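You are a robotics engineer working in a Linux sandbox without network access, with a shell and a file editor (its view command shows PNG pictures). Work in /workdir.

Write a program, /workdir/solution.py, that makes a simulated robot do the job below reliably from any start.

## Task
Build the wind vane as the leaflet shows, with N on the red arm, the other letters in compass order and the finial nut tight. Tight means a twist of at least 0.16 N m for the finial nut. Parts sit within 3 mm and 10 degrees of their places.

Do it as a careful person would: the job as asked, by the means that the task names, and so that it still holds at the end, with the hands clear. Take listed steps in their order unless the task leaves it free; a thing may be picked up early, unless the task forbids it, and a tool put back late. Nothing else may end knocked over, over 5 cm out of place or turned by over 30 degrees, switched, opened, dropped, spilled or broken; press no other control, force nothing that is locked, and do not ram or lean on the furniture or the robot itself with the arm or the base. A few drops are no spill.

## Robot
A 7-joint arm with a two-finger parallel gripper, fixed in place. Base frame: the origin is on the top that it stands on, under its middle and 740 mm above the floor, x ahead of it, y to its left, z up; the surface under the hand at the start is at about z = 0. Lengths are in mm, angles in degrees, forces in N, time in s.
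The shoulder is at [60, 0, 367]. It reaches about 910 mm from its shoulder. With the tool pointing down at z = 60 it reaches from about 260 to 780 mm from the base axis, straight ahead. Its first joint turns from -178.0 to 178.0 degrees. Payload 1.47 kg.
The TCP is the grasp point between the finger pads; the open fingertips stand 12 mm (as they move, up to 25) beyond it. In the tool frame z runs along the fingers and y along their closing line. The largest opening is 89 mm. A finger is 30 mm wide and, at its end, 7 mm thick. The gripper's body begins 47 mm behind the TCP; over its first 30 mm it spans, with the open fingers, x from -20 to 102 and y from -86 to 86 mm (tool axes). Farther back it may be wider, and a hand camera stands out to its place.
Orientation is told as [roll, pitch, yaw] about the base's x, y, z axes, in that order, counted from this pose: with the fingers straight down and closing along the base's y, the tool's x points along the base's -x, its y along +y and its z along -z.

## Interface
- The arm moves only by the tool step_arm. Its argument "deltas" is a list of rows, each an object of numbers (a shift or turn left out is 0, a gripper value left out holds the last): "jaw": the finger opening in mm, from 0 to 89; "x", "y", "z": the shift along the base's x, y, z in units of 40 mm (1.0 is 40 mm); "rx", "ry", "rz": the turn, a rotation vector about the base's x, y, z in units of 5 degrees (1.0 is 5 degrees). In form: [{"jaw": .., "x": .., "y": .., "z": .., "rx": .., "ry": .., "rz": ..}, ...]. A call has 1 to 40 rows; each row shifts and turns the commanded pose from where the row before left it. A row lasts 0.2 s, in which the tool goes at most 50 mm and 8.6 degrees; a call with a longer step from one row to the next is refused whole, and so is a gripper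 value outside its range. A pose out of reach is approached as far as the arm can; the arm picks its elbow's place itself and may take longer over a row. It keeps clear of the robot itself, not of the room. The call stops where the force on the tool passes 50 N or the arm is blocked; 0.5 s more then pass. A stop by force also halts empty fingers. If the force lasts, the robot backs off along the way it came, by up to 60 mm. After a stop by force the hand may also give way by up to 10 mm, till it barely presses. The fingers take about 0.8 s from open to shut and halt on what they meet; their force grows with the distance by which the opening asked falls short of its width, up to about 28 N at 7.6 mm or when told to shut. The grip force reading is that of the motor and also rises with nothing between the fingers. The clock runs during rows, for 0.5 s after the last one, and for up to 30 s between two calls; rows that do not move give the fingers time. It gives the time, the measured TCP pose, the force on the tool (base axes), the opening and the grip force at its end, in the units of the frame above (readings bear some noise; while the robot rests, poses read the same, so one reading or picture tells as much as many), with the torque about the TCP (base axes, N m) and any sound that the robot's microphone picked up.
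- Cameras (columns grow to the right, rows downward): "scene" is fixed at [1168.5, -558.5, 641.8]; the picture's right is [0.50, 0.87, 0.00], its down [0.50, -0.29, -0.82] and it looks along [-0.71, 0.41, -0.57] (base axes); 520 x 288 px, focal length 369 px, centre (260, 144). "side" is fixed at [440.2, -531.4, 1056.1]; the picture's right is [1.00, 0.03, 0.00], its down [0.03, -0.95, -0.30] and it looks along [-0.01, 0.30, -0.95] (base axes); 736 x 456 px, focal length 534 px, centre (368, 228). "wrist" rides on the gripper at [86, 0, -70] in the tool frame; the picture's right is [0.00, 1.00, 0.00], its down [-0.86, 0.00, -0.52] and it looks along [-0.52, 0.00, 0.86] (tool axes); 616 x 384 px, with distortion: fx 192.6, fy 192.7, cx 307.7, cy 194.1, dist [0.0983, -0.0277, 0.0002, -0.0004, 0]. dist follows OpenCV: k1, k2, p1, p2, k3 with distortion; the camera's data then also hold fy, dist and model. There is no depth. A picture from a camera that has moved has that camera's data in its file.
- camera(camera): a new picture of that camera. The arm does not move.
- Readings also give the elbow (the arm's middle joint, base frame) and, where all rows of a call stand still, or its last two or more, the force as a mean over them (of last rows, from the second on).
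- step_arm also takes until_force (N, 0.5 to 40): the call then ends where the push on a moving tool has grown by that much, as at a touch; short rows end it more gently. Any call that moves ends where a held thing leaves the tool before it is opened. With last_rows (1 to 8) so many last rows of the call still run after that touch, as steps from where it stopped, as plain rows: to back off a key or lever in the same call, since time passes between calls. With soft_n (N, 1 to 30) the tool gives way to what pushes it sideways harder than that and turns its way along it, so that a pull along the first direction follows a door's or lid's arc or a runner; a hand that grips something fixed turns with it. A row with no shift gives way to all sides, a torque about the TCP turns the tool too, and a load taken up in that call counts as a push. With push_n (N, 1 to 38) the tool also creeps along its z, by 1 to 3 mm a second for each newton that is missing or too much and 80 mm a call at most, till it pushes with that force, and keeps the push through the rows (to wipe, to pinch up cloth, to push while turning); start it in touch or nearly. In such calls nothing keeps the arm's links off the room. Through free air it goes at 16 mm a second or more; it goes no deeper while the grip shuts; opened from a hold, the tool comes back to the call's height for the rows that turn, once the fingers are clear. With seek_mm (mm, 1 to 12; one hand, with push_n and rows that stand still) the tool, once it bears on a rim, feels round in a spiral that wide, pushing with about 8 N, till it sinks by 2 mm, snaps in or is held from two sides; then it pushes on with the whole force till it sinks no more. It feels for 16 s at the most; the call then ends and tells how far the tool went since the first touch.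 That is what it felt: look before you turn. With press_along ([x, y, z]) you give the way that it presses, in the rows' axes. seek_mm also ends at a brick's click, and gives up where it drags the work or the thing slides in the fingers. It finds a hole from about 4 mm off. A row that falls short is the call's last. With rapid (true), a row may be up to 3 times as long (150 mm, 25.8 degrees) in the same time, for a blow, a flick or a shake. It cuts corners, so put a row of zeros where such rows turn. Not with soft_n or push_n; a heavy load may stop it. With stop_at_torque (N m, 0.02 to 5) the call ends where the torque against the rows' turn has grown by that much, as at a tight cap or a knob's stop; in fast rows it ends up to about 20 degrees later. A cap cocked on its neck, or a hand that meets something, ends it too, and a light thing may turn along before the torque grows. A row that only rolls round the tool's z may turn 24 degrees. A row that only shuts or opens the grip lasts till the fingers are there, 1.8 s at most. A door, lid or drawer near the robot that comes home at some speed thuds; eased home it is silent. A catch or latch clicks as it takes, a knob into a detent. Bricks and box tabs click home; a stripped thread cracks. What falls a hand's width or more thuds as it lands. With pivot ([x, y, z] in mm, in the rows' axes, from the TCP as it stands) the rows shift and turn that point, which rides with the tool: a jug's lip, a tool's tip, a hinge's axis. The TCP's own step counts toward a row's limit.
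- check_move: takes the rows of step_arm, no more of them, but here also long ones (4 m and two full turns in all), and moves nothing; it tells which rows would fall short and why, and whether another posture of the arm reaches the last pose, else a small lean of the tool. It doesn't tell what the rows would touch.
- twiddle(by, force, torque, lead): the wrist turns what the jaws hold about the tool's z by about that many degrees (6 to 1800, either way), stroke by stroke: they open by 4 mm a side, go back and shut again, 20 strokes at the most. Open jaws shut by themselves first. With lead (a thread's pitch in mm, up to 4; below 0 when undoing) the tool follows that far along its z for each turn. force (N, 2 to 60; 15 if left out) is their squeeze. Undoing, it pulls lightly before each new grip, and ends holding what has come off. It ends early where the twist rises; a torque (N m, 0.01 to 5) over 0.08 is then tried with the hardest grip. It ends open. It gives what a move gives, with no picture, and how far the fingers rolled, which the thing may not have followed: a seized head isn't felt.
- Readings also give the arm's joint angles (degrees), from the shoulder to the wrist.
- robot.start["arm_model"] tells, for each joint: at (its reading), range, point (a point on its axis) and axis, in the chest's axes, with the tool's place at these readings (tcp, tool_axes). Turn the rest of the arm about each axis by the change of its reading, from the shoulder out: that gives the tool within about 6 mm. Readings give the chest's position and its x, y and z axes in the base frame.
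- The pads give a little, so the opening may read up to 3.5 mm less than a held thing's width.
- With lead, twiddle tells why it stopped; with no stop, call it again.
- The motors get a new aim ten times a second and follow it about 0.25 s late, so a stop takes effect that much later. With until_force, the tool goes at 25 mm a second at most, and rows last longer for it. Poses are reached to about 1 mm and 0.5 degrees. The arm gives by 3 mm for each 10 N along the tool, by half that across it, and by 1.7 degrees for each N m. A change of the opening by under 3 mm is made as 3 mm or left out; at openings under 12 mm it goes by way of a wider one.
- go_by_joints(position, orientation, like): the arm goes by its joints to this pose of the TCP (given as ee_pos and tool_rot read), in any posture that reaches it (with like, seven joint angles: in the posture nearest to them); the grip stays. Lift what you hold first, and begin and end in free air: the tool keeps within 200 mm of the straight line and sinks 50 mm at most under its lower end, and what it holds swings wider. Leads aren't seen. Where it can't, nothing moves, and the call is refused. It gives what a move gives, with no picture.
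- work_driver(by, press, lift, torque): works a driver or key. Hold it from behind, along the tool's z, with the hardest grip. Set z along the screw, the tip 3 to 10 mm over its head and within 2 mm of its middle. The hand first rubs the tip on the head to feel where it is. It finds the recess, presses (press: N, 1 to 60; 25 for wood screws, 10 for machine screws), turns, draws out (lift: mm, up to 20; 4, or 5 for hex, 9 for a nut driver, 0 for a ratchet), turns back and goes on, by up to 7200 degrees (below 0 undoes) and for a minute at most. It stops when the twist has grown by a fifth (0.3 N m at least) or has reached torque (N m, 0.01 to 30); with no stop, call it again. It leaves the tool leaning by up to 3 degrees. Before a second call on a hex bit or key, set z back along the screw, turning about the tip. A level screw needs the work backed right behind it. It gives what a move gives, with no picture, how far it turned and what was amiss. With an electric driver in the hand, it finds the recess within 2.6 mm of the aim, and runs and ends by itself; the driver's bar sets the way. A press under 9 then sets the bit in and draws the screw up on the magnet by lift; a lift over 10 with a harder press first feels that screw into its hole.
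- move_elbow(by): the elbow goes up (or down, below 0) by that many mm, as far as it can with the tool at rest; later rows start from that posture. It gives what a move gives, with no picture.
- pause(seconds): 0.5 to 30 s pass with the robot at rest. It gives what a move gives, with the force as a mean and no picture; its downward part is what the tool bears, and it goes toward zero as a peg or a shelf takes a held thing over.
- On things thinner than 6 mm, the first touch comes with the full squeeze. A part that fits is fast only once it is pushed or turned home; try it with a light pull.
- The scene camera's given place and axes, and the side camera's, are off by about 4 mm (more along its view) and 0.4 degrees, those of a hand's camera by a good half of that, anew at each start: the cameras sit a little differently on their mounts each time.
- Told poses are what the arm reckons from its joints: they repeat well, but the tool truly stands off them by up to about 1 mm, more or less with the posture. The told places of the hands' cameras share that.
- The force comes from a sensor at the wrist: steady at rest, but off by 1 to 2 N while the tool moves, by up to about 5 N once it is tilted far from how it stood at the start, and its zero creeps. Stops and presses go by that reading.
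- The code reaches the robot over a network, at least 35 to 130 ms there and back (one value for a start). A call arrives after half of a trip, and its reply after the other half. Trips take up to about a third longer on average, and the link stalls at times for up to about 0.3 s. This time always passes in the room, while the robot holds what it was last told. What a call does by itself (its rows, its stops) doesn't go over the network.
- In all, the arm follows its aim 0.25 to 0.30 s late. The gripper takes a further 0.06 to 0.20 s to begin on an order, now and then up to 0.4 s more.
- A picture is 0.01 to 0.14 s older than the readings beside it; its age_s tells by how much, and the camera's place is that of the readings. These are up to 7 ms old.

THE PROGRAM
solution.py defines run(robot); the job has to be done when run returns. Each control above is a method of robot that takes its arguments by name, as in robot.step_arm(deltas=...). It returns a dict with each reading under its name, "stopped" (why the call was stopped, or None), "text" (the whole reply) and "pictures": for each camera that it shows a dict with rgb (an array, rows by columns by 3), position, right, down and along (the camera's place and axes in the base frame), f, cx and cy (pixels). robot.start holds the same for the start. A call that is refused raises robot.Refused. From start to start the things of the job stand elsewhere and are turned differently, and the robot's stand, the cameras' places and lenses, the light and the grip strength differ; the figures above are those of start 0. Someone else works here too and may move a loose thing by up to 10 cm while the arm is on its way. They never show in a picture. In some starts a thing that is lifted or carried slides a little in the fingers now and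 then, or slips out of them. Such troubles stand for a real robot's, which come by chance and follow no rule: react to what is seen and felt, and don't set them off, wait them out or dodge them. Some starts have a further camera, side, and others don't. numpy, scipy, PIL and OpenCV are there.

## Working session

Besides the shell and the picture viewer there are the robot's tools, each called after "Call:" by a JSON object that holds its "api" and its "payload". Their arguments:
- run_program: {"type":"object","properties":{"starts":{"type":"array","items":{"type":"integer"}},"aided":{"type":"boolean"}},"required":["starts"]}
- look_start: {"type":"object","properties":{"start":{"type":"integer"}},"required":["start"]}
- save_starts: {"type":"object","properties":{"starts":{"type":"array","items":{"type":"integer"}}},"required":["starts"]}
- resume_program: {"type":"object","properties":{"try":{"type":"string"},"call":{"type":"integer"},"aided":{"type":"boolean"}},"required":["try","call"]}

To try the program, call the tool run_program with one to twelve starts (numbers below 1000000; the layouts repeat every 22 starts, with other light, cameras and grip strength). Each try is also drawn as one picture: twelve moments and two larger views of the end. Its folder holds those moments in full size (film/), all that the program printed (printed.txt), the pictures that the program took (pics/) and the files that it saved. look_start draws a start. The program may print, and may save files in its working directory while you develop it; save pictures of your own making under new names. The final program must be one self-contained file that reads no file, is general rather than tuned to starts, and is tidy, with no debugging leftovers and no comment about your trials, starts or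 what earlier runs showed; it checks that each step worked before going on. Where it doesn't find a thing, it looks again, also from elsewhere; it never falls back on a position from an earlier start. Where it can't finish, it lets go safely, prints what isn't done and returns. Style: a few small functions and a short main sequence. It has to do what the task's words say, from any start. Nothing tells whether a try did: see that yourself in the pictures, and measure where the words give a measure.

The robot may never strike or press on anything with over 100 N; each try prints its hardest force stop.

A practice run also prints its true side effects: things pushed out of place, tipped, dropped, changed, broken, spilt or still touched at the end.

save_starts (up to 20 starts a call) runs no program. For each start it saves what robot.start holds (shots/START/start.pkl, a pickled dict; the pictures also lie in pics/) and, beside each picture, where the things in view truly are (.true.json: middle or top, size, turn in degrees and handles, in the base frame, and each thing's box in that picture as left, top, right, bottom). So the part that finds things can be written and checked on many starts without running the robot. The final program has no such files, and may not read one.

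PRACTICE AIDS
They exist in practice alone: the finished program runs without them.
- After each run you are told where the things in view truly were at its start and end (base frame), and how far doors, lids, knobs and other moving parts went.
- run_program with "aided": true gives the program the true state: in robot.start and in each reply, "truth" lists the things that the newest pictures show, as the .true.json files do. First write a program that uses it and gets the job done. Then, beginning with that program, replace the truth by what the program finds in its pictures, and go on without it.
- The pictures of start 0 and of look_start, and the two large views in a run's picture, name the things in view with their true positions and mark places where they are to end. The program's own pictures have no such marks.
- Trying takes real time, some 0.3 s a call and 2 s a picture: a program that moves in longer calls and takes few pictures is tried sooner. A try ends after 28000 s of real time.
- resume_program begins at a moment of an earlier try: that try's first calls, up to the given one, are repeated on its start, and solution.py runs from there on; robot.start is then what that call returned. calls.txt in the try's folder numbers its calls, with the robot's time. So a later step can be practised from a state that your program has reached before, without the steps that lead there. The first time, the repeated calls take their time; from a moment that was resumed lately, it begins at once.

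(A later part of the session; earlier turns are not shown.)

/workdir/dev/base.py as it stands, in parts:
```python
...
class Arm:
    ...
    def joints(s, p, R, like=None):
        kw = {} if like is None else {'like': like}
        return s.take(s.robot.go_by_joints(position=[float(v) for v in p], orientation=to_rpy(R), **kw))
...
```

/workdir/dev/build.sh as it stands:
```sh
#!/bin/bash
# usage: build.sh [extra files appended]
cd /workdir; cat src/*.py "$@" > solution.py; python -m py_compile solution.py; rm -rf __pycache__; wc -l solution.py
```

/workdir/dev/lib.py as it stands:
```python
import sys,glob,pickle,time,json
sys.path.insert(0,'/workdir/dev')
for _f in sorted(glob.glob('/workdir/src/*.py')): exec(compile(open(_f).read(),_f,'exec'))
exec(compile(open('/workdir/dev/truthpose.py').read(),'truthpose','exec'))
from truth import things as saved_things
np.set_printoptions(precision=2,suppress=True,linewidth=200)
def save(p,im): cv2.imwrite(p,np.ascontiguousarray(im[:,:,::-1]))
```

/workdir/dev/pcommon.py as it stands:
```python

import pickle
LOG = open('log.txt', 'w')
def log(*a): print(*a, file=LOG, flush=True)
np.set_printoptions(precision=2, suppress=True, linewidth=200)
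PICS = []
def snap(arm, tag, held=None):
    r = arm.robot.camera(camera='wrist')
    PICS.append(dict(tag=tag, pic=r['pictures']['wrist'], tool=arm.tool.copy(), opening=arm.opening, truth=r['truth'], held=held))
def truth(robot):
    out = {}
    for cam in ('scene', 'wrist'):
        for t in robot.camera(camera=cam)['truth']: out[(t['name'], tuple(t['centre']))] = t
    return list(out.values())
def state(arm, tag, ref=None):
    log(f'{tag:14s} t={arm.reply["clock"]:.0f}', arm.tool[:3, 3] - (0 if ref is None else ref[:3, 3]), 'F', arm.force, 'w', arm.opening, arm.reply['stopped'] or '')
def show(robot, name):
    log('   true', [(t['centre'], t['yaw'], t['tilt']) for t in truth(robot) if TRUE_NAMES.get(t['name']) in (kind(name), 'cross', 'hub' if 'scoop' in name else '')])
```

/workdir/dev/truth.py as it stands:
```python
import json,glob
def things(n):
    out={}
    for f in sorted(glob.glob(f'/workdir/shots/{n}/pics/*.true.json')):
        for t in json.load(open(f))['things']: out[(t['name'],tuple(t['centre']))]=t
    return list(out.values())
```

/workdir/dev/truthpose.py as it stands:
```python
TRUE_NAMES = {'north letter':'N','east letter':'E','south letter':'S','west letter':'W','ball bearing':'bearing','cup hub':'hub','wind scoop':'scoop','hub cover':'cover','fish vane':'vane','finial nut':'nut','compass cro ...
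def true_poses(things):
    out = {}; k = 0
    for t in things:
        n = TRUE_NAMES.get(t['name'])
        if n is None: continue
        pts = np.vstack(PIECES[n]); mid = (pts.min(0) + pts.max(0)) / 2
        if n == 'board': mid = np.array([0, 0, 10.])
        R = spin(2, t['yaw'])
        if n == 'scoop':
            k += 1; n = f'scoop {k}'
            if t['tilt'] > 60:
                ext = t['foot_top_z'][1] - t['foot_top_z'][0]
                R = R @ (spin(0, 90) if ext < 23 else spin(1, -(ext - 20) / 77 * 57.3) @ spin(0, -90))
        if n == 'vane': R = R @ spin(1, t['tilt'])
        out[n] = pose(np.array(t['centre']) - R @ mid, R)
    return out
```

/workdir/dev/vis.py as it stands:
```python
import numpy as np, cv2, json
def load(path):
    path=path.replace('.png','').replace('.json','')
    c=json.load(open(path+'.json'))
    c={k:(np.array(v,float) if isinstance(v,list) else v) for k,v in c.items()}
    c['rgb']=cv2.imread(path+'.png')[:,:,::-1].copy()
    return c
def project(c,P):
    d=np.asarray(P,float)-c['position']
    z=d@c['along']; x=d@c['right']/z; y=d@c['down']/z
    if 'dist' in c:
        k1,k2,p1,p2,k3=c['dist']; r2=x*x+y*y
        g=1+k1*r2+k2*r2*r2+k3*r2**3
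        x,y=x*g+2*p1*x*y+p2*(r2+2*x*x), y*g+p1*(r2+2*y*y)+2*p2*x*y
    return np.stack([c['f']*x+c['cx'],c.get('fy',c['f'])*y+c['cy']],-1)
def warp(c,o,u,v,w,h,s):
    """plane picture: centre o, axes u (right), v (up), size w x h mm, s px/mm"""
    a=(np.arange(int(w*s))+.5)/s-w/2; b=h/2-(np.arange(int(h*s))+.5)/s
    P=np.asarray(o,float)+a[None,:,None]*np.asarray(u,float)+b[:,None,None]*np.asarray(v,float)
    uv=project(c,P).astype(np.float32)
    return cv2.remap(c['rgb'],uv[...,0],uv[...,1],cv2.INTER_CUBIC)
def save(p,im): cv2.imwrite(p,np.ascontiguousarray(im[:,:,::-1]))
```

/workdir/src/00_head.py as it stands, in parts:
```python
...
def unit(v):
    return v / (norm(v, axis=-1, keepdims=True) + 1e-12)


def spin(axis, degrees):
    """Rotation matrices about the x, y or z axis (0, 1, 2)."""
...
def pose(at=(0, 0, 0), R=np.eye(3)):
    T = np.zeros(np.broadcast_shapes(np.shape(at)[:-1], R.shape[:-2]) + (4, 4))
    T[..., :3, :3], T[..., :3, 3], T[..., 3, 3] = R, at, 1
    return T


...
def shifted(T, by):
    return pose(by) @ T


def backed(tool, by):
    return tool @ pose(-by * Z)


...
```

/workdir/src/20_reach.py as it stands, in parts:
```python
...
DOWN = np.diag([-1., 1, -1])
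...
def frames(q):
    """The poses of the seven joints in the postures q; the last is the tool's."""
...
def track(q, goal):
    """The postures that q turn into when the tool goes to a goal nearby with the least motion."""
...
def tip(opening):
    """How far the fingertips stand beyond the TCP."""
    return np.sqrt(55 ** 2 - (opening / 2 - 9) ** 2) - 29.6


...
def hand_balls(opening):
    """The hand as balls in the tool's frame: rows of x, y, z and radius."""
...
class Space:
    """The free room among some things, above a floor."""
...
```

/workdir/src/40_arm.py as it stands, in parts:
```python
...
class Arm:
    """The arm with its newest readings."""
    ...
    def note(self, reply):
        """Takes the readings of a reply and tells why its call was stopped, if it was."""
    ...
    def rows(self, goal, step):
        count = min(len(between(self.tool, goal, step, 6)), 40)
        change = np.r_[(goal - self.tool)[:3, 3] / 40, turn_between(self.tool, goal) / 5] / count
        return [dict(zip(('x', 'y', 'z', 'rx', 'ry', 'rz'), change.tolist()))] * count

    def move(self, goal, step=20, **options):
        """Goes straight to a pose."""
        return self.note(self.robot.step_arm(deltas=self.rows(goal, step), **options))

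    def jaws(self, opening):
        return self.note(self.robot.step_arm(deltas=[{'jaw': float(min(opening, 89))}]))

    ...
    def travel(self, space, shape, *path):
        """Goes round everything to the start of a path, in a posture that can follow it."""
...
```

Call:
{"api": "resume_program", "payload": {"try": "runs/011_start12", "call": 139, "aided": true}}

```text
start 12: the program ran to its end; ended at 175 s after 26 calls; force stops 0; side effects: none; picture: runs/013_start12/film.png
truly, at the start (base frame, mm): north letter middle [753.0, -241.0, 27.0], turned -87.0 degrees; east letter middle [492.0, 80.0, 27.0], turned 176.0 degrees; south letter middle [743.0, -135.0, 27.0], turned -66.0 degrees; west letter middle [751.0, -86.0, 27.0], turned -22.0 degrees; ball bearing middle [619.0, -313.0, 5.0], turned 109.0 degrees; cup hub middle [876.0, -157.0, 11.0], turned 147.0 degrees; wind scoop middle [200.0, -231.0, 9.0], turned -43.0 degrees; wind scoop middle [366.0, -93.0, 9.0], turned 90.0 degrees; wind scoop middle [305.0, -72.0, 21.0], turned -83.0 degrees; hub cover middle [222.0, -393.0, 15.0], turned 132.0 degrees; fish vane middle [778.0, 52.0, 20.0], turned 8.0 degrees; finial nut middle [377.0, 10.0, 14.0], turned 68.0 degrees; vane rest middle [550.0, 35.0, 12.0], turned 180.0 degrees; compass cross middle [550.0, -135.0, 73.0], turned -180.0 degrees; cup board middle [295.0, -128.0, 10.0], turned -179.0 degrees
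truly, at the end (base frame, mm): north letter middle [550.0, -240.0, 41.0], turned 180.0 degrees; east letter middle [445.0, -135.0, 41.0], turned -180.0 degrees; south letter middle [550.0, -30.0, 41.0], turned -180.0 degrees; west letter middle [655.0, -135.0, 41.0], turned 180.0 degrees; ball bearing middle [549.0, -135.0, 150.0], turned 150.0 degrees; cup hub middle [876.0, -157.0, 11.0], turned 147.0 degrees; wind scoop middle [200.0, -231.0, 9.0], turned -43.0 degrees; wind scoop middle [366.0, -93.0, 9.0], turned 90.0 degrees; wind scoop middle [305.0, -72.0, 21.0], turned -83.0 degrees; hub cover middle [222.0, -393.0, 15.0], turned 132.0 degrees; fish vane middle [778.0, 52.0, 20.0], turned 8.0 degrees; finial nut middle [377.0, 10.0, 14.0], turned 68.0 degrees; compass cross middle [550.0, -135.0, 73.0], turned -180.0 degrees; vane rest middle [550.0, 35.0, 12.0], turned 180.0 degrees; cup board middle [295.0, -128.0, 10.0], turned -179.0 degrees; leaflet middle [573.0, -466.0, 133.0], turned 174.0 degrees
```

```bash
cd /workdir; D=$(ls -d runs/* | tail -1); cat $D/log.txt | cut -c1-150; cat > /tmp/s.py <<EOF
exec(open('/workdir/dev/lib.py').read())
import vis
L=pickle.load(open('runs/009_start23/log.pkl','rb'))
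ims=[]
for c,C in [(e[4],(450,-135)) for e in L if e[0]=='cross'][1::2]+[(p['pic'],(550,-135)) for p in pickle.load(open('$D/pics.pkl','rb'))]:
    o=np.array([*C,90.]); d=o-c['position']; u=unit(np.cross(d,Z))
    im=vis.warp(c,o,u,Z,60,150,6); im=(255*(im/255.)**.6).astype(np.uint8)
    for z in range(20,170,10): cv2.putText(im,f'-{z}',(0,int((165-z)*6)+4),0,.45,(255,255,0))
    ims.append(im)
save('dev/m.png',np.hstack(ims))
EOF
python /tmp/s.py
```

```text
side           t=150 [ 0.1 -0.1  0.2] F [-0.2 -0.2 -0.3] w 26.0 
   true [([550.0, -134.0, 155.0], 150.0, 0), ([550.0, -135.0, 73.0], -180.0, 0)]
touch          t=152 [-1.   0.  -4.6] F [-0.5  0.2  0.1] w 26.0 stopped in row 7: the force on the tool changed by as much as was asked; the commanded
   true [([549.0, -135.0, 150.0], 150.0, 0), ([550.0, -135.0, 73.0], -180.0, 0)]
   true [([549.0, -135.0, 150.0], 150.0, 0), ([550.0, -135.0, 73.0], -180.0, 0)]
   true [([549.0, -135.0, 150.0], 150.0, 0), ([550.0, -135.0, 73.0], -180.0, 0)]
   true [([549.0, -135.0, 150.0], 150.0, 0), ([550.0, -135.0, 73.0], -180.0, 0)]
```

View /workdir/dev/m.png

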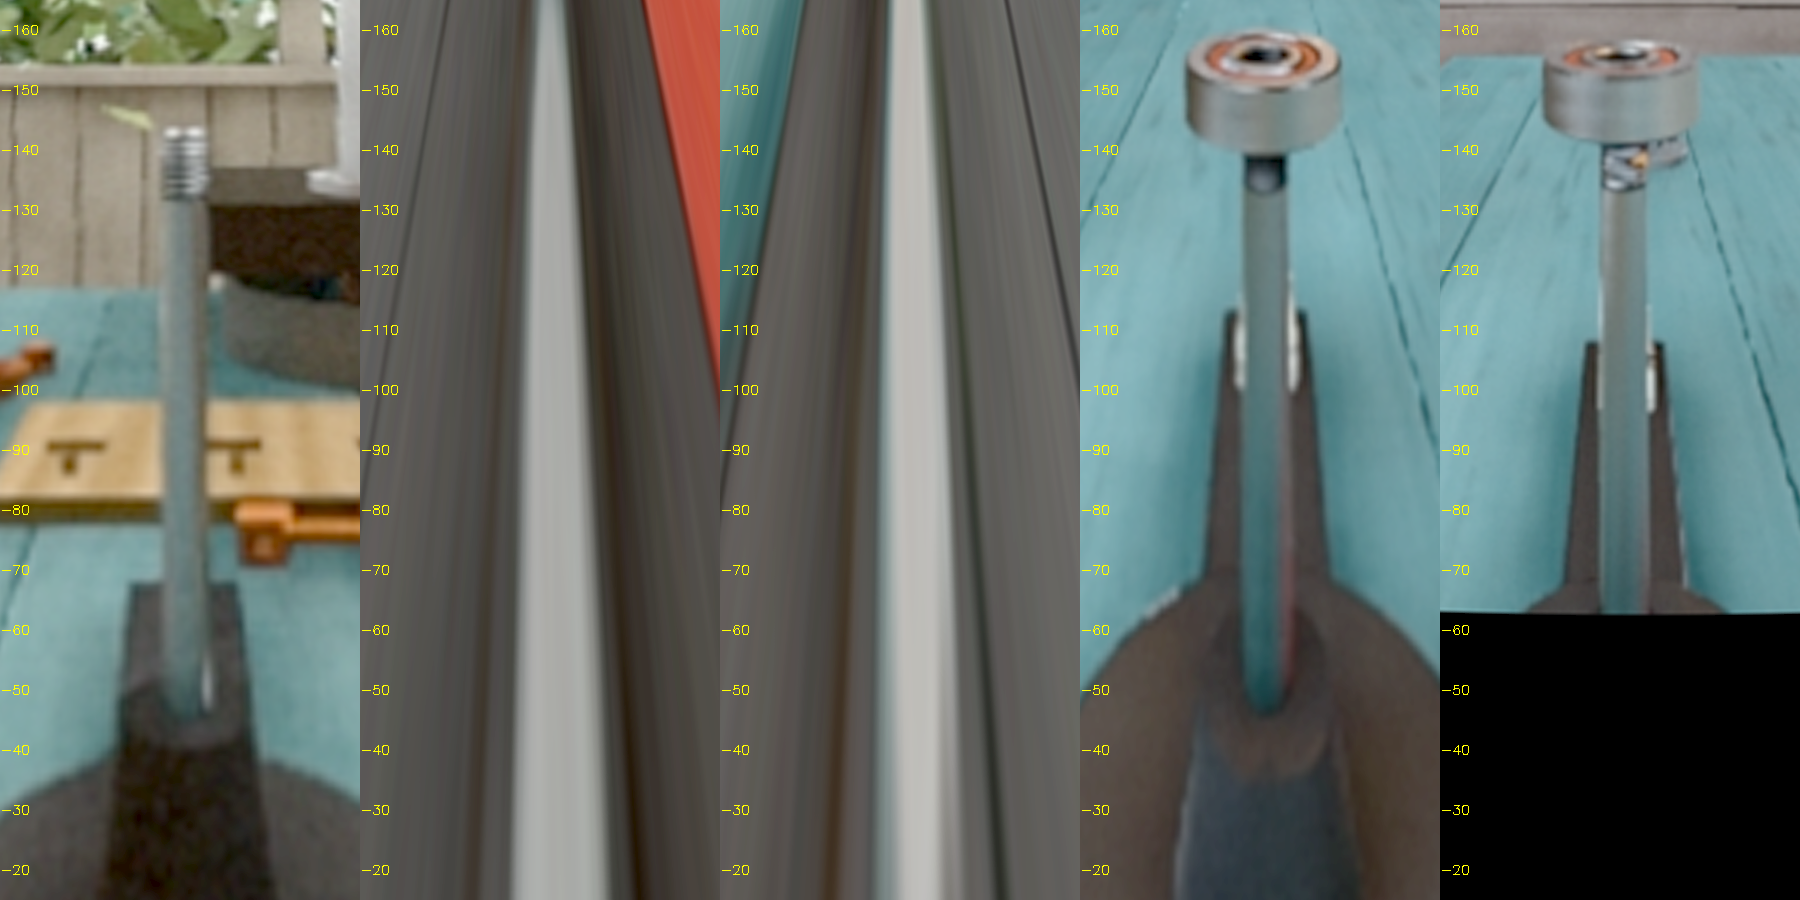

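```bash
cd /workdir; cat runs/013_start12/calls.txt | tail -27 | tr '\n' ';'; cat > dev/p2.py <<'EOF'
def run(robot):
    arm = Arm(robot)
    arm.jaws(13)
    ref = pose((549.6, -135, 155 + tip(13)), spin(2, 90) @ DOWN)
    arm.travel(Space({'cross': pose((550, -135, 0))}), hand_balls(13), shifted(ref, 40 * Z), ref)
    arm.move(shifted(ref, 5 * Z)); arm.move(shifted(ref, 2 * Z)); state(arm, 'over', ref)
    for k in range(45):
        arm.note(robot.step_arm(deltas=[{'z': -1.5 / 40}])); state(arm, 'step', ref)
        if k % 10 == 9: show(robot, 'bearing')
        if arm.force[2] > 42: break
    show(robot, 'bearing')
EOF
dev/build.sh dev/truthpose.py dev/pcommon.py dev/p2.py; cat > /tmp/s.py <<EOF
exec(open('/workdir/dev/lib.py').read())
import vis
L=pickle.load(open('runs/009_start23/log.pkl','rb'))
best=None
for r in ('003_start0','004_start0','005_start0'): print(r, sorted(glob.glob(f'runs/{r}/*'))[:12], len(glob.glob(f'runs/{r}/pics/*.png')))
print(glob.glob('pics/*'))
EOF
python /tmp/s.py
```

```text
139 148.8 s step_arm;140 149.6 s step_arm;141 149.7 s camera;142 149.8 s camera;143 151.8 s step_arm;144 151.8 s camera;145 151.9 s camera;146 153.4 s step_arm;147 155.9 s pause;148 156.0 s camera;149 156.1 s camera;150 158.7 s pause;151 158.8 s camera;152 158.8 s camera;153 161.4 s pause;154 161.5 s camera;155 161.6 s camera;156 162.8 s step_arm;157 164.2 s step_arm;158 165.2 s step_arm;159 166.9 s go_by_joints;160 168.5 s go_by_joints;161 170.9 s step_arm;162 170.9 s camera;163 172.8 s go_by_joints;164 175.1 s step_arm;165 175.1 s camera;577 solution.py
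003_start0 ['runs/003_start0/calls.txt', 'runs/003_start0/film', 'runs/003_start0/film.png', 'runs/003_start0/pics', 'runs/003_start0/printed.txt', 'runs/003_start0/solution.py'] 10
004_start0 ['runs/004_start0/calls.txt', 'runs/004_start0/film', 'runs/004_start0/film.png', 'runs/004_start0/pics', 'runs/004_start0/printed.txt', 'runs/004_start0/solution.py'] 14
005_start0 ['runs/005_start0/calls.txt', 'runs/005_start0/film', 'runs/005_start0/film.png', 'runs/005_start0/pics', 'runs/005_start0/printed.txt', 'runs/005_start0/solution.py'] 18
[]
```

Call:
{"api": "resume_program", "payload": {"try": "runs/013_start12", "call": 157, "aided": true}}

```text
start 12: the program ran to its end; ended at 195 s after 36 calls; force stops 0; side effects: wv cross is still touched; wv bearing is still touched; picture: runs/014_start12/film.png
truly, at the start (base frame, mm): north letter middle [753.0, -241.0, 27.0], turned -87.0 degrees; east letter middle [492.0, 80.0, 27.0], turned 176.0 degrees; south letter middle [743.0, -135.0, 27.0], turned -66.0 degrees; west letter middle [751.0, -86.0, 27.0], turned -22.0 degrees; ball bearing middle [619.0, -313.0, 5.0], turned 109.0 degrees; cup hub middle [876.0, -157.0, 11.0], turned 147.0 degrees; wind scoop middle [200.0, -231.0, 9.0], turned -43.0 degrees; wind scoop middle [366.0, -93.0, 9.0], turned 90.0 degrees; wind scoop middle [305.0, -72.0, 21.0], turned -83.0 degrees; hub cover middle [222.0, -393.0, 15.0], turned 132.0 degrees; fish vane middle [778.0, 52.0, 20.0], turned 8.0 degrees; finial nut middle [377.0, 10.0, 14.0], turned 68.0 degrees; vane rest middle [550.0, 35.0, 12.0], turned 180.0 degrees; compass cross middle [550.0, -135.0, 73.0], turned -180.0 degrees; cup board middle [295.0, -128.0, 10.0], turned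 -179.0 degrees
truly, at the end (base frame, mm): north letter middle [550.0, -240.0, 41.0], turned 180.0 degrees; east letter middle [445.0, -135.0, 41.0], turned -180.0 degrees; south letter middle [550.0, -30.0, 41.0], turned -180.0 degrees; west letter middle [655.0, -135.0, 41.0], turned 180.0 degrees; ball bearing middle [551.0, -135.0, 139.0], turned 150.0 degrees; cup hub middle [876.0, -157.0, 11.0], turned 147.0 degrees; wind scoop middle [200.0, -231.0, 9.0], turned -43.0 degrees; wind scoop middle [366.0, -93.0, 9.0], turned 90.0 degrees; wind scoop middle [305.0, -72.0, 21.0], turned -83.0 degrees; hub cover middle [222.0, -393.0, 15.0], turned 132.0 degrees; fish vane middle [778.0, 52.0, 20.0], turned 8.0 degrees; finial nut middle [377.0, 10.0, 14.0], turned 68.0 degrees; compass cross middle [550.0, -135.0, 73.0], turned -180.0 degrees; vane rest middle [550.0, 35.0, 12.0], turned 180.0 degrees; cup board middle [295.0, -128.0, 10.0], turned -179.0 degrees; leaflet middle [573.0, -466.0, 133.0], turned 174.0 degrees
```

```bash
cd /workdir; D=$(ls -d runs/* | tail -1); cat $D/log.txt | cut -c1-150; ls runs/004_start0/pics runs/003_start0/pics | tr '\n' ' '; python - <<'EOF'
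import cv2,glob,numpy as np
fs=sorted(glob.glob('/workdir/runs/004_start0/pics/*wrist.png'))[:12]
ims=[cv2.resize(cv2.imread(f),None,fx=.6,fy=.6,interpolation=cv2.INTER_AREA) for f in fs]
while len(ims)%4: ims.append(ims[0]*0)
cv2.imwrite('/workdir/dev/m.png',np.vstack([np.hstack(ims[i:i+4]) for i in range(0,len(ims),4)]))
EOF
```

```text
over           t=175 [-0.5   0.3   2.36] F [-0.6  0.5  0.1] w 12.9 
step           t=176 [ 0.   -0.3   0.96] F [-0.6  0.2 -0.1] w 12.9 
step           t=176 [ 0.4  -0.2   0.46] F [-1.5  0.3  2.9] w 12.9 
step           t=177 [ 0.6  -0.2   0.26] F [-2.   0.5  4.1] w 12.9 
step           t=178 [ 1.2  -0.2  -0.34] F [-2.6 -0.2  6.7] w 12.9 
step           t=179 [ 1.2  -0.3  -0.64] F [-2.6  0.4  8.8] w 12.9 
step           t=180 [ 1.6  -0.2  -1.04] F [-3.2  0.5 10.1] w 12.9 
step           t=180 [ 1.8  -0.3  -1.44] F [-4.   0.7 12.3] w 13.1 
step           t=181 [ 1.8  -0.5  -2.04] F [-5.2  1.  14.6] w 13.6 
step           t=182 [ 2.   -0.5  -2.44] F [-6.1  1.2 16.6] w 13.6 
step           t=183 [ 2.2  -0.4  -2.84] F [-7.   1.4 18.3] w 14.0 
   true [([551.0, -135.0, 147.0], 150.0, 1), ([550.0, -135.0, 73.0], -180.0, 0)]
step           t=184 [ 1.8  -0.6  -4.34] F [-6.   2.1 17.8] w 13.6 
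step           t=185 [ 2.   -0.7  -6.24] F [-6.8  1.2 17.7] w 14.0 
step           t=185 [ 2.   -0.4  -7.94] F [-5.9  1.6 17.3] w 13.6 
step           t=186 [ 2.3  -0.5  -9.94] F [-6.8  1.  17.4] w 13.6 
step           t=187 [  2.2   -0.5  -10.44] F [-5.9  1.4 17.6] w 13.6 
step           t=188 [  2.    -0.7  -10.94] F [-6.9  1.9 20.6] w 14.0 
step           t=189 [  1.7   -0.7  -11.04] F [-9.9  1.7 23.7] w 9.7 
step           t=190 [  1.8   -0.7  -11.04] F [-12.    2.1  27.9] w 9.7 
step           t=191 [  1.9   -0.7  -11.04] F [-13.    2.4  30. ] w 9.7 
step           t=192 [  2.    -0.7  -11.14] F [-15.    2.8  34.2] w 9.9 
   true [([551.0, -135.0, 139.0], 150.0, 0), ([550.0, -135.0, 73.0], -180.0, 0)]
step           t=193 [  2.1   -0.7  -11.14] F [-16.1   3.   36.5] w 9.9 
step           t=194 [  2.1   -0.7  -11.14] F [-16.3   3.8  39.7] w 9.9 
step           t=194 [  2.2   -0.7  -11.14] F [-17.2   4.1  41.7] w 10.3 
step           t=195 [  2.2   -0.7  -11.14] F [-18.1   3.2  45.2] w 10.3 
   true [([551.0, -135.0, 139.0], 150.0, 0), ([550.0, -135.0, 73.0], -180.0, 0)]
runs/003_start0/pics: 000_scene.json 000_scene.png 000_side.json 000_side.png 000_wrist.json 000_wrist.png 005_wrist.json 005_wrist.png 008_wrist.json 008_wrist.png 011_wrist.json 011_wrist.png 015_wrist.json 015_wrist.png 018_wrist.json 018_wrist.png 021_wrist.json 021_wrist.png 024_wrist.json 024_wrist.png  runs/004_start0/pics: 000_scene.json 000_scene.png 000_side.json 000_side.png 000_wrist.json 000_wrist.png 004_wrist.json 004_wrist.png 006_wrist.json 006_wrist.png 008_wrist.json 008_wrist.png 010_wrist.json 010_wrist.png 013_wrist.json 013_wrist.png 015_wrist.json 015_wrist.png 017_wrist.json 017_wrist.png 019_wrist.json 019_wrist.png 022_wrist.json 022_wrist.png 024_wrist.json 024_wrist.png 026_wrist.json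 026_wrist.png 
```

View /workdir/dev/m.png

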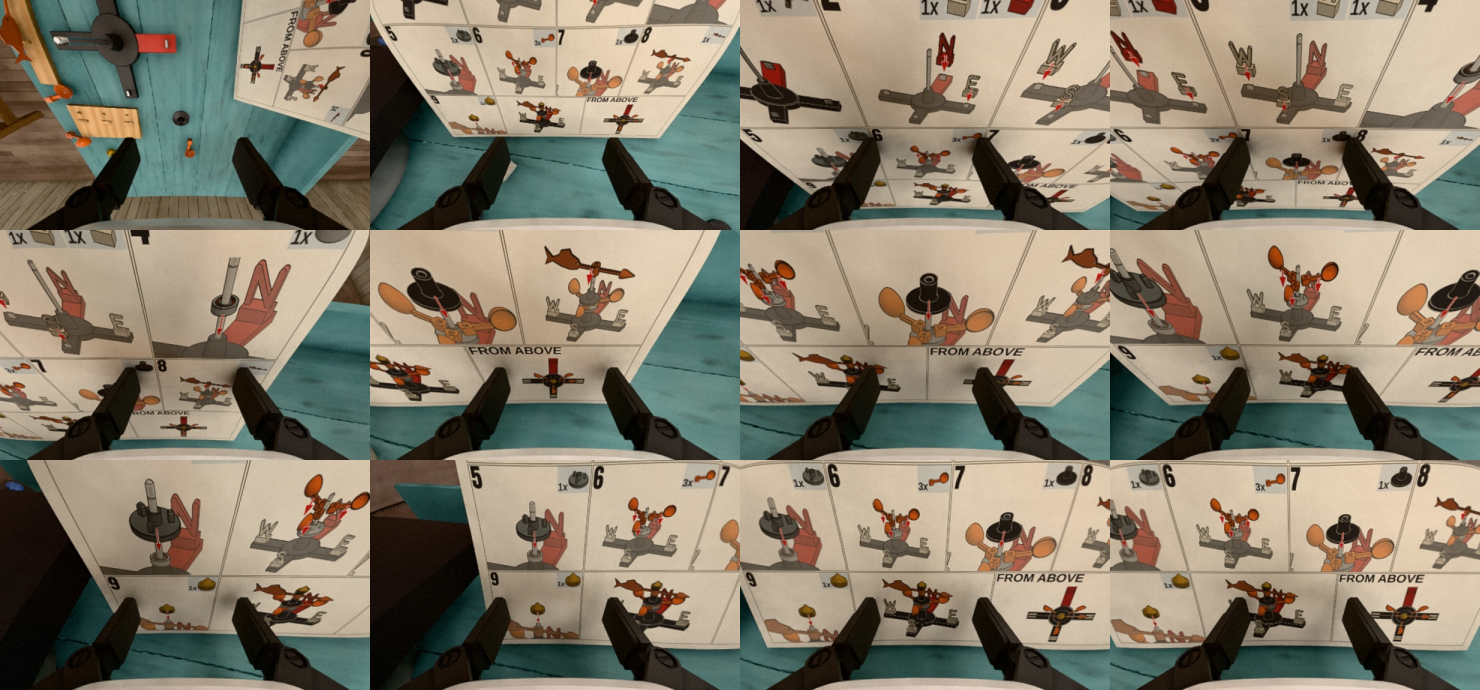

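```bash
cd /workdir; cat > dev/p2.py <<'EOF'
def run(robot):
    arm = Arm(robot)
    ref = arm.tool.copy()
    def go(d):
        arm.note(robot.step_arm(deltas=[dict(zip('xyz', (np.array(d) / 40).tolist())), {}, {}]))
    go((0, 0, 0)); zero = arm.force.copy()
    go((0, 0, -4)); state(arm, 'down', ref)
    for k in range(50):
        f = arm.force - zero
        side = np.clip(0.2 * f[:2], -1.5, 1.5)
        go((*side, -1.0 if f[2] < 15 else 0)); state(arm, 'step', ref)
        if k % 10 == 9: show(robot, 'bearing')
        if arm.tool[2, 3] < ref[2, 3] - 30: break
    show(robot, 'bearing')
    arm.jaws(38); arm.note(robot.pause(seconds=2)); show(robot, 'bearing')
EOF
dev/build.sh dev/truthpose.py dev/pcommon.py dev/p2.py
```

```text
581 solution.py
```

Call:
{"api": "resume_program", "payload": {"try": "runs/011_start12", "call": 139, "aided": true}}

```text
start 12: the program ran to its end; ended at 218 s after 68 calls; force stops 0; side effects: none; picture: runs/015_start12/film.png
truly, at the start (base frame, mm): north letter middle [753.0, -241.0, 27.0], turned -87.0 degrees; east letter middle [492.0, 80.0, 27.0], turned 176.0 degrees; south letter middle [743.0, -135.0, 27.0], turned -66.0 degrees; west letter middle [751.0, -86.0, 27.0], turned -22.0 degrees; ball bearing middle [619.0, -313.0, 5.0], turned 109.0 degrees; cup hub middle [876.0, -157.0, 11.0], turned 147.0 degrees; wind scoop middle [200.0, -231.0, 9.0], turned -43.0 degrees; wind scoop middle [366.0, -93.0, 9.0], turned 90.0 degrees; wind scoop middle [305.0, -72.0, 21.0], turned -83.0 degrees; hub cover middle [222.0, -393.0, 15.0], turned 132.0 degrees; fish vane middle [778.0, 52.0, 20.0], turned 8.0 degrees; finial nut middle [377.0, 10.0, 14.0], turned 68.0 degrees; vane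 rest middle [550.0, 35.0, 12.0], turned 180.0 degrees; compass cross middle [550.0, -135.0, 73.0], turned -180.0 degrees; cup board middle [295.0, -128.0, 10.0], turned -179.0 degrees
truly, at the end (base frame, mm): north letter middle [550.0, -240.0, 41.0], turned 180.0 degrees; east letter middle [445.0, -135.0, 41.0], turned -180.0 degrees; south letter middle [550.0, -30.0, 41.0], turned -180.0 degrees; west letter middle [655.0, -135.0, 41.0], turned 180.0 degrees; ball bearing middle [550.0, -135.0, 147.0], turned 150.0 degrees; cup hub middle [876.0, -157.0, 11.0], turned 147.0 degrees; wind scoop middle [200.0, -231.0, 9.0], turned -43.0 degrees; wind scoop middle [366.0, -93.0, 9.0], turned 90.0 degrees; wind scoop middle [305.0, -72.0, 21.0], turned -83.0 degrees; hub cover middle [222.0, -393.0, 15.0], turned 132.0 degrees; fish vane middle [778.0, 52.0, 20.0], turned 8.0 degrees; finial nut middle [377.0, 10.0, 14.0], turned 68.0 degrees; compass cross middle [550.0, -135.0, 73.0], turned -180.0 degrees; vane rest middle [550.0, 35.0, 12.0], turned 180.0 degrees; cup board middle [295.0, -128.0, 10.0], turned -179.0 degrees; leaflet middle [573.0, -466.0, 133.0], turned 174.0 degrees
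```

```bash
cd /workdir; D=$(ls -d runs/* | tail -1); cat $D/log.txt | cut -c10-110
```

```text
      t=151 [ 0.2  0.  -3.7] F [-0.3  0.1 -0.1] w 26.0 
      t=152 [ 0.2 -0.2 -4.7] F [-0.2  0.2  0.1] w 26.0 
      t=154 [ 0.2 -0.2 -4.7] F [-1.2  0.5  2.7] w 26.0 
      t=155 [ 0.4 -0.3 -5. ] F [-1.8  0.4  4. ] w 26.0 
      t=156 [ 0.2 -0.3 -5.2] F [ 0.2 -0.2  5.2] w 26.0 
      t=157 [ 0.5 -0.2 -5.6] F [-2.2 -0.4  7.3] w 26.0 
      t=158 [ 0.4 -0.2 -5.6] F [-1.2  0.1  7.7] w 26.0 
      t=160 [ 0.4 -0.2 -5.7] F [-1.7  0.   9.6] w 26.0 
      t=161 [ 0.6 -0.3 -6.4] F [-2.5  0.2 11.4] w 26.0 
      t=162 [ 0.4 -0.2 -6.4] F [ 0.  -0.2 10.8] w 26.0 
      t=163 [ 0.4 -0.3 -6.6] F [-0.7 -0.2 12.7] w 26.0 
([551.0, -135.0, 148.0], 150.0, 1), ([550.0, -135.0, 73.0], -180.0, 0)]
      t=165 [ 0.3 -0.4 -6.7] F [-1.5 -0.1 14.3] w 26.0 
      t=166 [ 0.3 -0.4 -7.1] F [-2.4  0.1 16.5] w 26.0 
      t=167 [ 0.3 -0.4 -7.2] F [-2.6  0.  16.4] w 26.0 
      t=168 [ 0.2 -0.4 -7.2] F [-0.2  0.6 14.5] w 26.0 
      t=170 [ 0.2 -0.4 -7.2] F [-1.   0.5 16.9] w 26.0 
      t=171 [ 0.4 -0.3 -7.4] F [-0.4 -0.6 16.3] w 26.0 
      t=172 [ 0.4 -0.3 -7.4] F [-0.1 -0.6 16.2] w 26.0 
      t=173 [ 0.3 -0.3 -7.4] F [-0.3 -0.5 16.3] w 26.0 
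      t=174 [ 0.4 -0.3 -7.4] F [-1.   0.6 16.8] w 26.0 
      t=176 [ 0.3 -0.3 -7.5] F [-0.1 -0.5 16.3] w 26.0 
([550.0, -135.0, 147.0], 150.0, 1), ([550.0, -135.0, 73.0], -180.0, 0)]
      t=177 [ 0.3 -0.3 -7.5] F [-0.4 -0.5 16.3] w 26.0 
      t=178 [ 0.3 -0.3 -7.5] F [-0.2 -0.6 16.1] w 26.0 
      t=180 [ 0.4 -0.3 -7.5] F [-1.1  0.5 16.8] w 26.0 
      t=181 [ 0.4 -0.4 -7.6] F [-0.9  0.4 16.8] w 26.0 
      t=182 [ 0.3 -0.3 -7.6] F [-0.3 -0.4 16.3] w 26.0 
      t=183 [ 0.3 -0.3 -7.6] F [-0.5 -0.5 16.2] w 26.0 
      t=184 [ 0.3 -0.3 -7.6] F [-0.3 -0.6 16.1] w 26.0 
      t=186 [ 0.3 -0.3 -7.6] F [-0.4 -0.3 16.2] w 26.0 
      t=187 [ 0.3 -0.3 -7.7] F [-0.2 -0.5 16.1] w 26.0 
      t=188 [ 0.3 -0.3 -7.7] F [-0.3 -0.6 16.1] w 26.0 
([550.0, -135.0, 147.0], 150.0, 1), ([550.0, -135.0, 73.0], -180.0, 0)]
      t=190 [ 0.3 -0.4 -7.7] F [-1.3  0.5 16.8] w 26.0 
      t=191 [ 0.3 -0.4 -7.7] F [-1.1  0.5 16.8] w 26.0 
      t=192 [ 0.2 -0.3 -7.8] F [ 1.4 -0.2 15.4] w 26.0 
      t=193 [ 0.2 -0.3 -7.8] F [ 1.5  0.  15.4] w 26.0 
      t=194 [ 0.3 -0.4 -7.8] F [-0.9  0.6 16.9] w 26.0 
      t=196 [ 0.3 -0.4 -7.9] F [-1.   0.4 16.6] w 26.0 
      t=197 [ 0.3 -0.3 -7.9] F [-0.3 -0.5 16.2] w 26.0 
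      t=198 [ 0.3 -0.3 -7.9] F [-0.2 -0.5 16.2] w 26.0 
      t=199 [ 0.3 -0.3 -7.9] F [-0.2 -0.4 16. ] w 26.0 
      t=200 [ 0.3 -0.3 -7.9] F [-0.2 -0.6 16.3] w 26.0 
([550.0, -135.0, 147.0], 150.0, 1), ([550.0, -135.0, 73.0], -180.0, 0)]
      t=202 [ 0.3 -0.3 -8.2] F [-0.2 -0.7 16.3] w 26.0 
      t=203 [ 0.3 -0.3 -8.2] F [-0.4 -0.6 16.2] w 26.0 
      t=204 [ 0.3 -0.3 -8.2] F [-0.1 -0.4 16. ] w 26.0 
      t=205 [ 0.3 -0.3 -8.2] F [-0.1 -0.5 16. ] w 26.0 
      t=207 [ 0.3 -0.4 -8.2] F [ 0.5  1.  16.1] w 26.0 
      t=208 [ 0.3 -0.4 -8.3] F [ 0.7  0.7 15.9] w 26.0 
      t=209 [ 0.4 -0.4 -8.3] F [-0.9  0.6 16.7] w 26.0 
      t=210 [ 0.3 -0.3 -8.3] F [-0.5 -0.5 16.1] w 26.0 
      t=212 [ 0.3 -0.3 -8.3] F [-0.2 -0.5 16.5] w 26.0 
      t=213 [ 0.3 -0.3 -8.4] F [-0.4 -0.5 16.2] w 26.0 
([550.0, -135.0, 147.0], 150.0, 1), ([550.0, -135.0, 73.0], -180.0, 0)]
([550.0, -135.0, 147.0], 150.0, 1), ([550.0, -135.0, 73.0], -180.0, 0)]
([550.0, -135.0, 147.0], 150.0, 1), ([550.0, -135.0, 73.0], -180.0, 0)]
```

```bash
cd /workdir; grep -n "" runs/014_start12/calls.txt | sed -n 157,168p | tr '\n' ';'; cat > dev/p2.py <<'EOF'
def run(robot):
    arm = Arm(robot)
    ref = pose((549.6, -135, 155 + tip(13)), spin(2, 90) @ DOWN)
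    def go(d, rz=0):
        arm.note(robot.step_arm(deltas=[dict(zip('xyz', (np.array(d) / 40).tolist()), rz=rz / 5), {}, {}]))
    go((0, 0, 0)); zero = arm.force.copy(); state(arm, 'zero', ref)
    for k in range(60):
        f = arm.force - zero
        want = np.zeros(2) if k < 28 else 7 * np.array([np.cos(k * .6), np.sin(k * .6)])
        side = np.clip(0.15 * (f[:2] - want), -1.5, 1.5)
        go((*side, -np.clip((30 - f[2]) * .4, 0, 2))); state(arm, 'step', ref)
        if k % 10 == 9: show(robot, 'bearing')
        if arm.tool[2, 3] < ref[2, 3] - 40: break
    show(robot, 'bearing')
EOF
dev/build.sh dev/truthpose.py dev/pcommon.py dev/p2.py
```

```text
157:157 164.2 s step_arm;158:158 165.8 s step_arm;159:159 168.2 s go_by_joints;160:160 170.5 s go_by_joints;161:161 172.8 s go_by_joints;162:162 173.8 s step_arm;163:163 174.7 s step_arm;164:164 175.5 s step_arm;165:165 176.3 s step_arm;166:166 177.1 s step_arm;167:167 177.9 s step_arm;168:168 178.8 s step_arm;580 solution.py
```

Call:
{"api": "resume_program", "payload": {"try": "runs/014_start12", "call": 163, "aided": true}}

```text
start 12: the program ran to its end; ended at 209 s after 34 calls; force stops 0; side effects: wv bearing is still touched; picture: runs/016_start12/film.png
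truly, at the start (base frame, mm): north letter middle [753.0, -241.0, 27.0], turned -87.0 degrees; east letter middle [492.0, 80.0, 27.0], turned 176.0 degrees; south letter middle [743.0, -135.0, 27.0], turned -66.0 degrees; west letter middle [751.0, -86.0, 27.0], turned -22.0 degrees; ball bearing middle [619.0, -313.0, 5.0], turned 109.0 degrees; cup hub middle [876.0, -157.0, 11.0], turned 147.0 degrees; wind scoop middle [200.0, -231.0, 9.0], turned -43.0 degrees; wind scoop middle [366.0, -93.0, 9.0], turned 90.0 degrees; wind scoop middle [305.0, -72.0, 21.0], turned -83.0 degrees; hub cover middle [222.0, -393.0, 15.0], turned 132.0 degrees; fish vane middle [778.0, 52.0, 20.0], turned 8.0 degrees; finial nut middle [377.0, 10.0, 14.0], turned 68.0 degrees; vane rest middle [550.0, 35.0, 12.0], turned 180.0 degrees; compass cross middle [550.0, -135.0, 73.0], turned -180.0 degrees; cup board middle [295.0, -128.0, 10.0], turned -179.0 degrees
truly, at the end (base frame, mm): north letter middle [550.0, -240.0, 41.0], turned 180.0 degrees; east letter middle [445.0, -135.0, 41.0], turned -180.0 degrees; south letter middle [550.0, -30.0, 41.0], turned -180.0 degrees; west letter middle [655.0, -135.0, 41.0], turned 180.0 degrees; ball bearing middle [550.0, -135.0, 109.0], turned 150.0 degrees; cup hub middle [876.0, -157.0, 11.0], turned 147.0 degrees; wind scoop middle [200.0, -231.0, 9.0], turned -43.0 degrees; wind scoop middle [366.0, -93.0, 9.0], turned 90.0 degrees; wind scoop middle [305.0, -72.0, 21.0], turned -83.0 degrees; hub cover middle [222.0, -393.0, 15.0], turned 132.0 degrees; fish vane middle [778.0, 52.0, 20.0], turned 8.0 degrees; finial nut middle [377.0, 10.0, 14.0], turned 68.0 degrees; compass cross middle [550.0, -135.0, 73.0], turned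 -180.0 degrees; vane rest middle [550.0, 35.0, 12.0], turned 180.0 degrees; cup board middle [295.0, -128.0, 10.0], turned -179.0 degrees; leaflet middle [573.0, -466.0, 133.0], turned 174.0 degrees
```

```bash
cd /workdir; D=$(ls -d runs/* | tail -1); cat $D/log.txt | cut -c10-110
```

```text
      t=176 [0.1  0.   2.36] F [-0.2  0.1  0.3] w 12.9 
      t=177 [0.   0.1  0.46] F [-0.2  0.   0.6] w 12.9 
      t=178 [0.3  0.1  0.26] F [-1.4  0.2  3.8] w 12.9 
      t=180 [ 0.7  -0.4  -0.34] F [-2.9  1.   7.1] w 12.9 
      t=181 [ 0.8  -0.4  -0.64] F [-2.7  0.5  9.4] w 12.9 
      t=182 [ 1.1  -0.5  -1.34] F [-3.7  0.5 12. ] w 13.1 
      t=183 [ 1.1  -0.4  -1.64] F [-3.2  0.3 13.6] w 12.9 
      t=184 [ 1.3  -0.4  -2.24] F [-4.1  0.6 16.6] w 13.1 
      t=186 [ 1.3  -0.6  -3.24] F [-2.9  1.3 17. ] w 13.1 
      t=187 [ 1.   -0.4  -5.14] F [-2.8  0.  17.2] w 12.9 
      t=188 [ 1.   -0.4  -7.14] F [-2.6 -0.2 17.3] w 13.1 
([550.0, -135.0, 143.0], 150.0, 1), ([550.0, -135.0, 73.0], -180.0, 0)]
      t=189 [ 0.6  -0.4  -8.84] F [-1.3  0.4 17.3] w 12.9 
      t=191 [  0.4   -0.2  -10.94] F [-1.   0.1 17.3] w 12.9 
      t=192 [  0.5   -0.3  -13.04] F [-1.   0.1 17.1] w 12.9 
      t=193 [  0.3   -0.3  -15.24] F [-1.1 -0.2 17. ] w 12.9 
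      t=194 [  0.4   -0.2  -16.44] F [-1.4  0.  17.2] w 12.9 
      t=196 [  0.5   -0.2  -18.94] F [-1.1  0.  17.4] w 12.9 
      t=197 [  0.7   -0.3  -20.74] F [-1.   0.1 17.3] w 12.9 
      t=198 [  0.5   -0.6  -23.64] F [-0.9  0.5 17.7] w 12.9 
      t=199 [  0.4   -0.5  -24.64] F [-0.7  0.5 17.2] w 12.9 
      t=200 [  0.5   -0.5  -26.84] F [-0.7  0.6 17. ] w 12.9 
([550.0, -135.0, 123.0], 150.0, 1), ([550.0, -135.0, 73.0], -180.0, 0)]
      t=202 [  0.5   -0.4  -28.74] F [-0.2 -0.5 17.2] w 12.9 
      t=203 [  0.6   -0.3  -30.84] F [-1.   0.4 17.5] w 12.9 
      t=204 [  0.3   -0.4  -32.74] F [-0.6 -0.5 17.4] w 12.9 
      t=205 [  0.4   -0.4  -34.94] F [ 0.   0.5 17.5] w 12.9 
      t=207 [  0.3   -0.5  -37.14] F [ 0.   0.7 17.5] w 12.9 
      t=208 [  0.3   -0.2  -38.94] F [ 0.1  0.3 17.5] w 12.9 
      t=209 [  0.4   -0.2  -40.84] F [-0.5 -0.4 17.4] w 12.9 
([550.0, -135.0, 109.0], 150.0, 1), ([550.0, -135.0, 73.0], -180.0, 0)]
```

```bash
cd /workdir
tail -8 runs/011_start12/log.txt | cut -c1-250;  tail -4 runs/011_start7/log.txt | cut -c1-250; grep -A22 "= cover" runs/011_start5/log.txt | cut -c1-200 | head -14
```

```text
open           t=174 [ 0.32 -4.24 91.3 ] F [-0.2  0.  -0.2] w 38.4 
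back           t=177 [ 10.22 -25.04 129.6 ] F [-0.3  0.2 -0.1] w 38.4 
   true [([551.0, -140.0, 145.0], 161.0, 1), ([550.0, -139.0, 73.0], -180.0, 0)]
===== hub 54 50 50
hover          t=183 [ 0.3   0.1  -0.13] F [-0.6 -0.1  0.2] w 66.5 
down           t=185 [ 6.78 -1.06 16.59] F [-0.5  0.   0. ] w 66.5 
shut           t=187 [ 6.18 -1.86 16.29] F [-0.5  0.1 -0.1] w 14.5 
lift           t=188 [-6.62  1.64 28.79] F [-0.4  0.1  0. ] w 14.0 
hover          t=34 [-0.5   0.1  -0.32] F [-0.1 -0.4 -0.5] w 17.9 
down           t=37 [0.5  0.   0.28] F [-0.2 -0.2 -0.3] w 17.9 
shut           t=38 [0.5  0.   0.28] F [ 0.   0.1 -0.2] w 4.7 
lift           t=39 [-0.2   0.2  45.18] F [-0.2 -0.2 -0.9] w 4.7 
===== cover 19 10 10
hover          t=304 [ 0.29 -0.03  0.19] F [ 1.3 -0.2  0.1] w 30.4 
down           t=307 [-0.07 -0.23 -0.2 ] F [ 0.9 -0.1  0.3] w 30.4 
shut           t=308 [ 0.03 -0.33  0.1 ] F [ 0.8 -0.1  0.5] w 19.6 
lift           t=310 [-0.97  0.87 44.7 ] F [ 0.6 -0.3 -0.3] w 19.6 
above          t=314 [ 1.17  0.32 75.9 ] F [ 0.6 -0.3 -0.3] w 19.6 
   true [([344.0, -217.0, 171.0], 120.0, 0), ([343.0, -218.0, 73.0], 0.0, 0)]
near           t=315 [-0.03 -1.18 74.  ] F [-0.6  0.4  7.4] w 19.6 
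touch          t=316 [-0.13 -1.28 70.6 ] F [ 0.4 -0.2  0.6] w 19.6 stopped in row 3: the force on the tool changed by as much as was asked; the commanded pose now lies on the row's line, as far along 
pause          t=317 [-0.13 -1.08 70.6 ] F [ 0.7 -0.1  0.3] w 19.6 
seek           t=334 [-0.03 -0.28 69.3 ] F [-1.7 -1.7  8.2] w 19.6 
 [0.11, 0.14, 7.92]
moment: [0.07, 0.14, 0.02]
gripper_width: 19.6
```

```bash
cd /workdir; sed -n 152,162p runs/011_start12/calls.txt | tr '\n' ';'; cat > dev/p2.py <<'EOF'
def run(robot):
    arm = Arm(robot); log(arm.joints)
    g = backed(arm.tool, -45)
    log('pred', track(track(arm.joints[None], backed(arm.tool, -22)), g), frames(arm.joints)[6], arm.tool)
    log(robot.check_move(deltas=arm.rows(g, 8))['text'])
    arm.move(g, 8, until_force=5); state(arm, 'down', g); log(arm.joints, arm.reply['text'][:300])
    for k in range(2):
        arm.move(g, 8); state(arm, 'down', g); log(arm.joints)
    log(robot.start.get('arm_model'))
EOF
dev/build.sh dev/truthpose.py dev/pcommon.py dev/p2.py
```

```text
152 176.9 s camera;153 177.0 s camera;154 179.2 s step_arm;155 181.2 s go_by_joints;156 182.8 s go_by_joints;157 182.8 s camera;158 185.3 s step_arm;159 185.3 s camera;160 186.8 s step_arm;161 188.1 s step_arm;162 188.2 s camera;575 solution.py
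```

Call:
{"api": "resume_program", "payload": {"try": "runs/011_start12", "call": 156, "aided": true}}

```text
start 12: the program ran to its end; ended at 187 s after 4 calls; force stops 0; side effects: wv bearing is still touched; picture: runs/017_start12/film.png
truly, at the start (base frame, mm): north letter middle [753.0, -241.0, 27.0], turned -87.0 degrees; east letter middle [492.0, 80.0, 27.0], turned 176.0 degrees; south letter middle [743.0, -135.0, 27.0], turned -66.0 degrees; west letter middle [751.0, -86.0, 27.0], turned -22.0 degrees; ball bearing middle [619.0, -313.0, 5.0], turned 109.0 degrees; cup hub middle [876.0, -157.0, 11.0], turned 147.0 degrees; wind scoop middle [200.0, -231.0, 9.0], turned -43.0 degrees; wind scoop middle [366.0, -93.0, 9.0], turned 90.0 degrees; wind scoop middle [305.0, -72.0, 21.0], turned -83.0 degrees; hub cover middle [222.0, -393.0, 15.0], turned 132.0 degrees; fish vane middle [778.0, 52.0, 20.0], turned 8.0 degrees; finial nut middle [377.0, 10.0, 14.0], turned 68.0 degrees; vane rest middle [550.0, 35.0, 12.0], turned 180.0 degrees; compass cross middle [550.0, -135.0, 73.0], turned -180.0 degrees; cup board middle [295.0, -128.0, 10.0], turned -179.0 degrees
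truly, at the end (base frame, mm): north letter middle [548.0, -239.0, 41.0], turned -180.0 degrees; east letter middle [443.0, -135.0, 41.0], turned -180.0 degrees; south letter middle [547.0, -30.0, 41.0], turned -180.0 degrees; west letter middle [652.0, -135.0, 41.0], turned -180.0 degrees; cup hub middle [876.0, -157.0, 11.0], turned 147.0 degrees; wind scoop middle [200.0, -231.0, 9.0], turned -43.0 degrees; wind scoop middle [366.0, -93.0, 9.0], turned 90.0 degrees; wind scoop middle [305.0, -72.0, 21.0], turned -83.0 degrees; hub cover middle [222.0, -393.0, 15.0], turned 132.0 degrees; fish vane middle [778.0, 52.0, 20.0], turned 8.0 degrees; finial nut middle [377.0, 10.0, 14.0], turned 68.0 degrees; compass cross middle [548.0, -135.0, 73.0], turned -180.0 degrees; vane rest middle [550.0, 35.0, 12.0], turned 180.0 degrees; tape measure middle [1070.0, -520.0, 33.0], turned -168.0 degrees; leaflet middle [573.0, -466.0, 133.0], turned 174.0 degrees
```

```bash
cd /workdir; D=$(ls -d runs/* | tail -1); cat $D/log.txt | cut -c1-1500
```

```text
[-31.   77.5  33.6  64.3  39.8   2.2 -86.2]
pred [[-20.42  89.98  24.06  40.31  36.37  11.31 -75.03]] [[   0.63    0.21    0.75  836.17]
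 [   0.14   -0.98    0.16 -165.4 ]
 [   0.77   -0.     -0.64   56.91]
 [   0.      0.      0.      1.  ]] [[   0.63    0.21    0.75  836.1 ]
 [   0.13   -0.98    0.16 -165.1 ]
 [   0.77   -0.     -0.64   56.5 ]
 [   0.      0.      0.      1.  ]]
every row is in reach
down           t=185 [ 7.36 -0.91 17.07] F [-0.4  0.1  0.1] w 66.0 
[-20.4  89.3  24.6  39.7  35.4  11.3 -74.5] clock: 184.8
ee_pos: [877.2, -158.7, 44.7]
tool_rot: [0.8, 51.3, -167.1]
wrist_force: [-0.4, 0.1, 0.1]
moment: [0.01, -0.05, -0.04]
gripper_width: 66.0
gripper_force: 0.0
joint angles: [-20.4, 89.3, 24.6, 39.7, 35.4, 11.3, -74.5]
elbow: [342.9, -81.8, 322.9]
joints allow a turn about the tool's z of
down           t=186 [ 7.76 -1.91 17.37] F [-0.3  0.1  0.4] w 66.0 stopped in row 3: the arm was blocked (forearm on something outside); the commanded pose is now the measured one
[-20.5  89.4  25.1  39.6  35.1  11.1 -74.5]
down           t=187 [ 6.76  0.59 14.87] F [-0.3 -0.1  0.5] w 66.0 
[-20.5  89.4  24.8  39.7  34.8  11.5 -74. ]
{'at': [-69.78, 30.89, 82.91, 122.56, -36.5, 58.95, -147.11], 'range': [[-175.0, 175.0], [-116.0, 118.0], [-175.0, 175.0], [-3.0, 181.0], [-175.0, 175.0], [-95.0, 178.0], [-175.0, 175.0]], 'point': [[60.0, 0.0, 0.0], [60.0, 0.0, 0.0], [112.0, -141.1, 251.5], [162.8, -128.4, 248.2], [461.4, 9.5, 125.1], [461.4, 9.5, 125.1], [525.3, 50.7, 28.1]], 'axis': [[0.0, 0.0, 1.0], [0.9384, 0.3456, 0.0], [0.1774, -0.4817, 0.8582], [-0.1785, 0.8418, 0.5094], [0.7202, 0.4646, -0.5153], [-0.5423, 0.8402, -0.0004], [0.0007, 0.0, -1.0]], 'slides': [False, False, False, False, False, False, False], 'tcp': [525.4, 50.7, -121.7], 'tool_axes': [[-1.0, 0.0009, -0.0007], [0.0009, 1.0, 0.0], [0.0007, 0.0, -1.0]]}
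```

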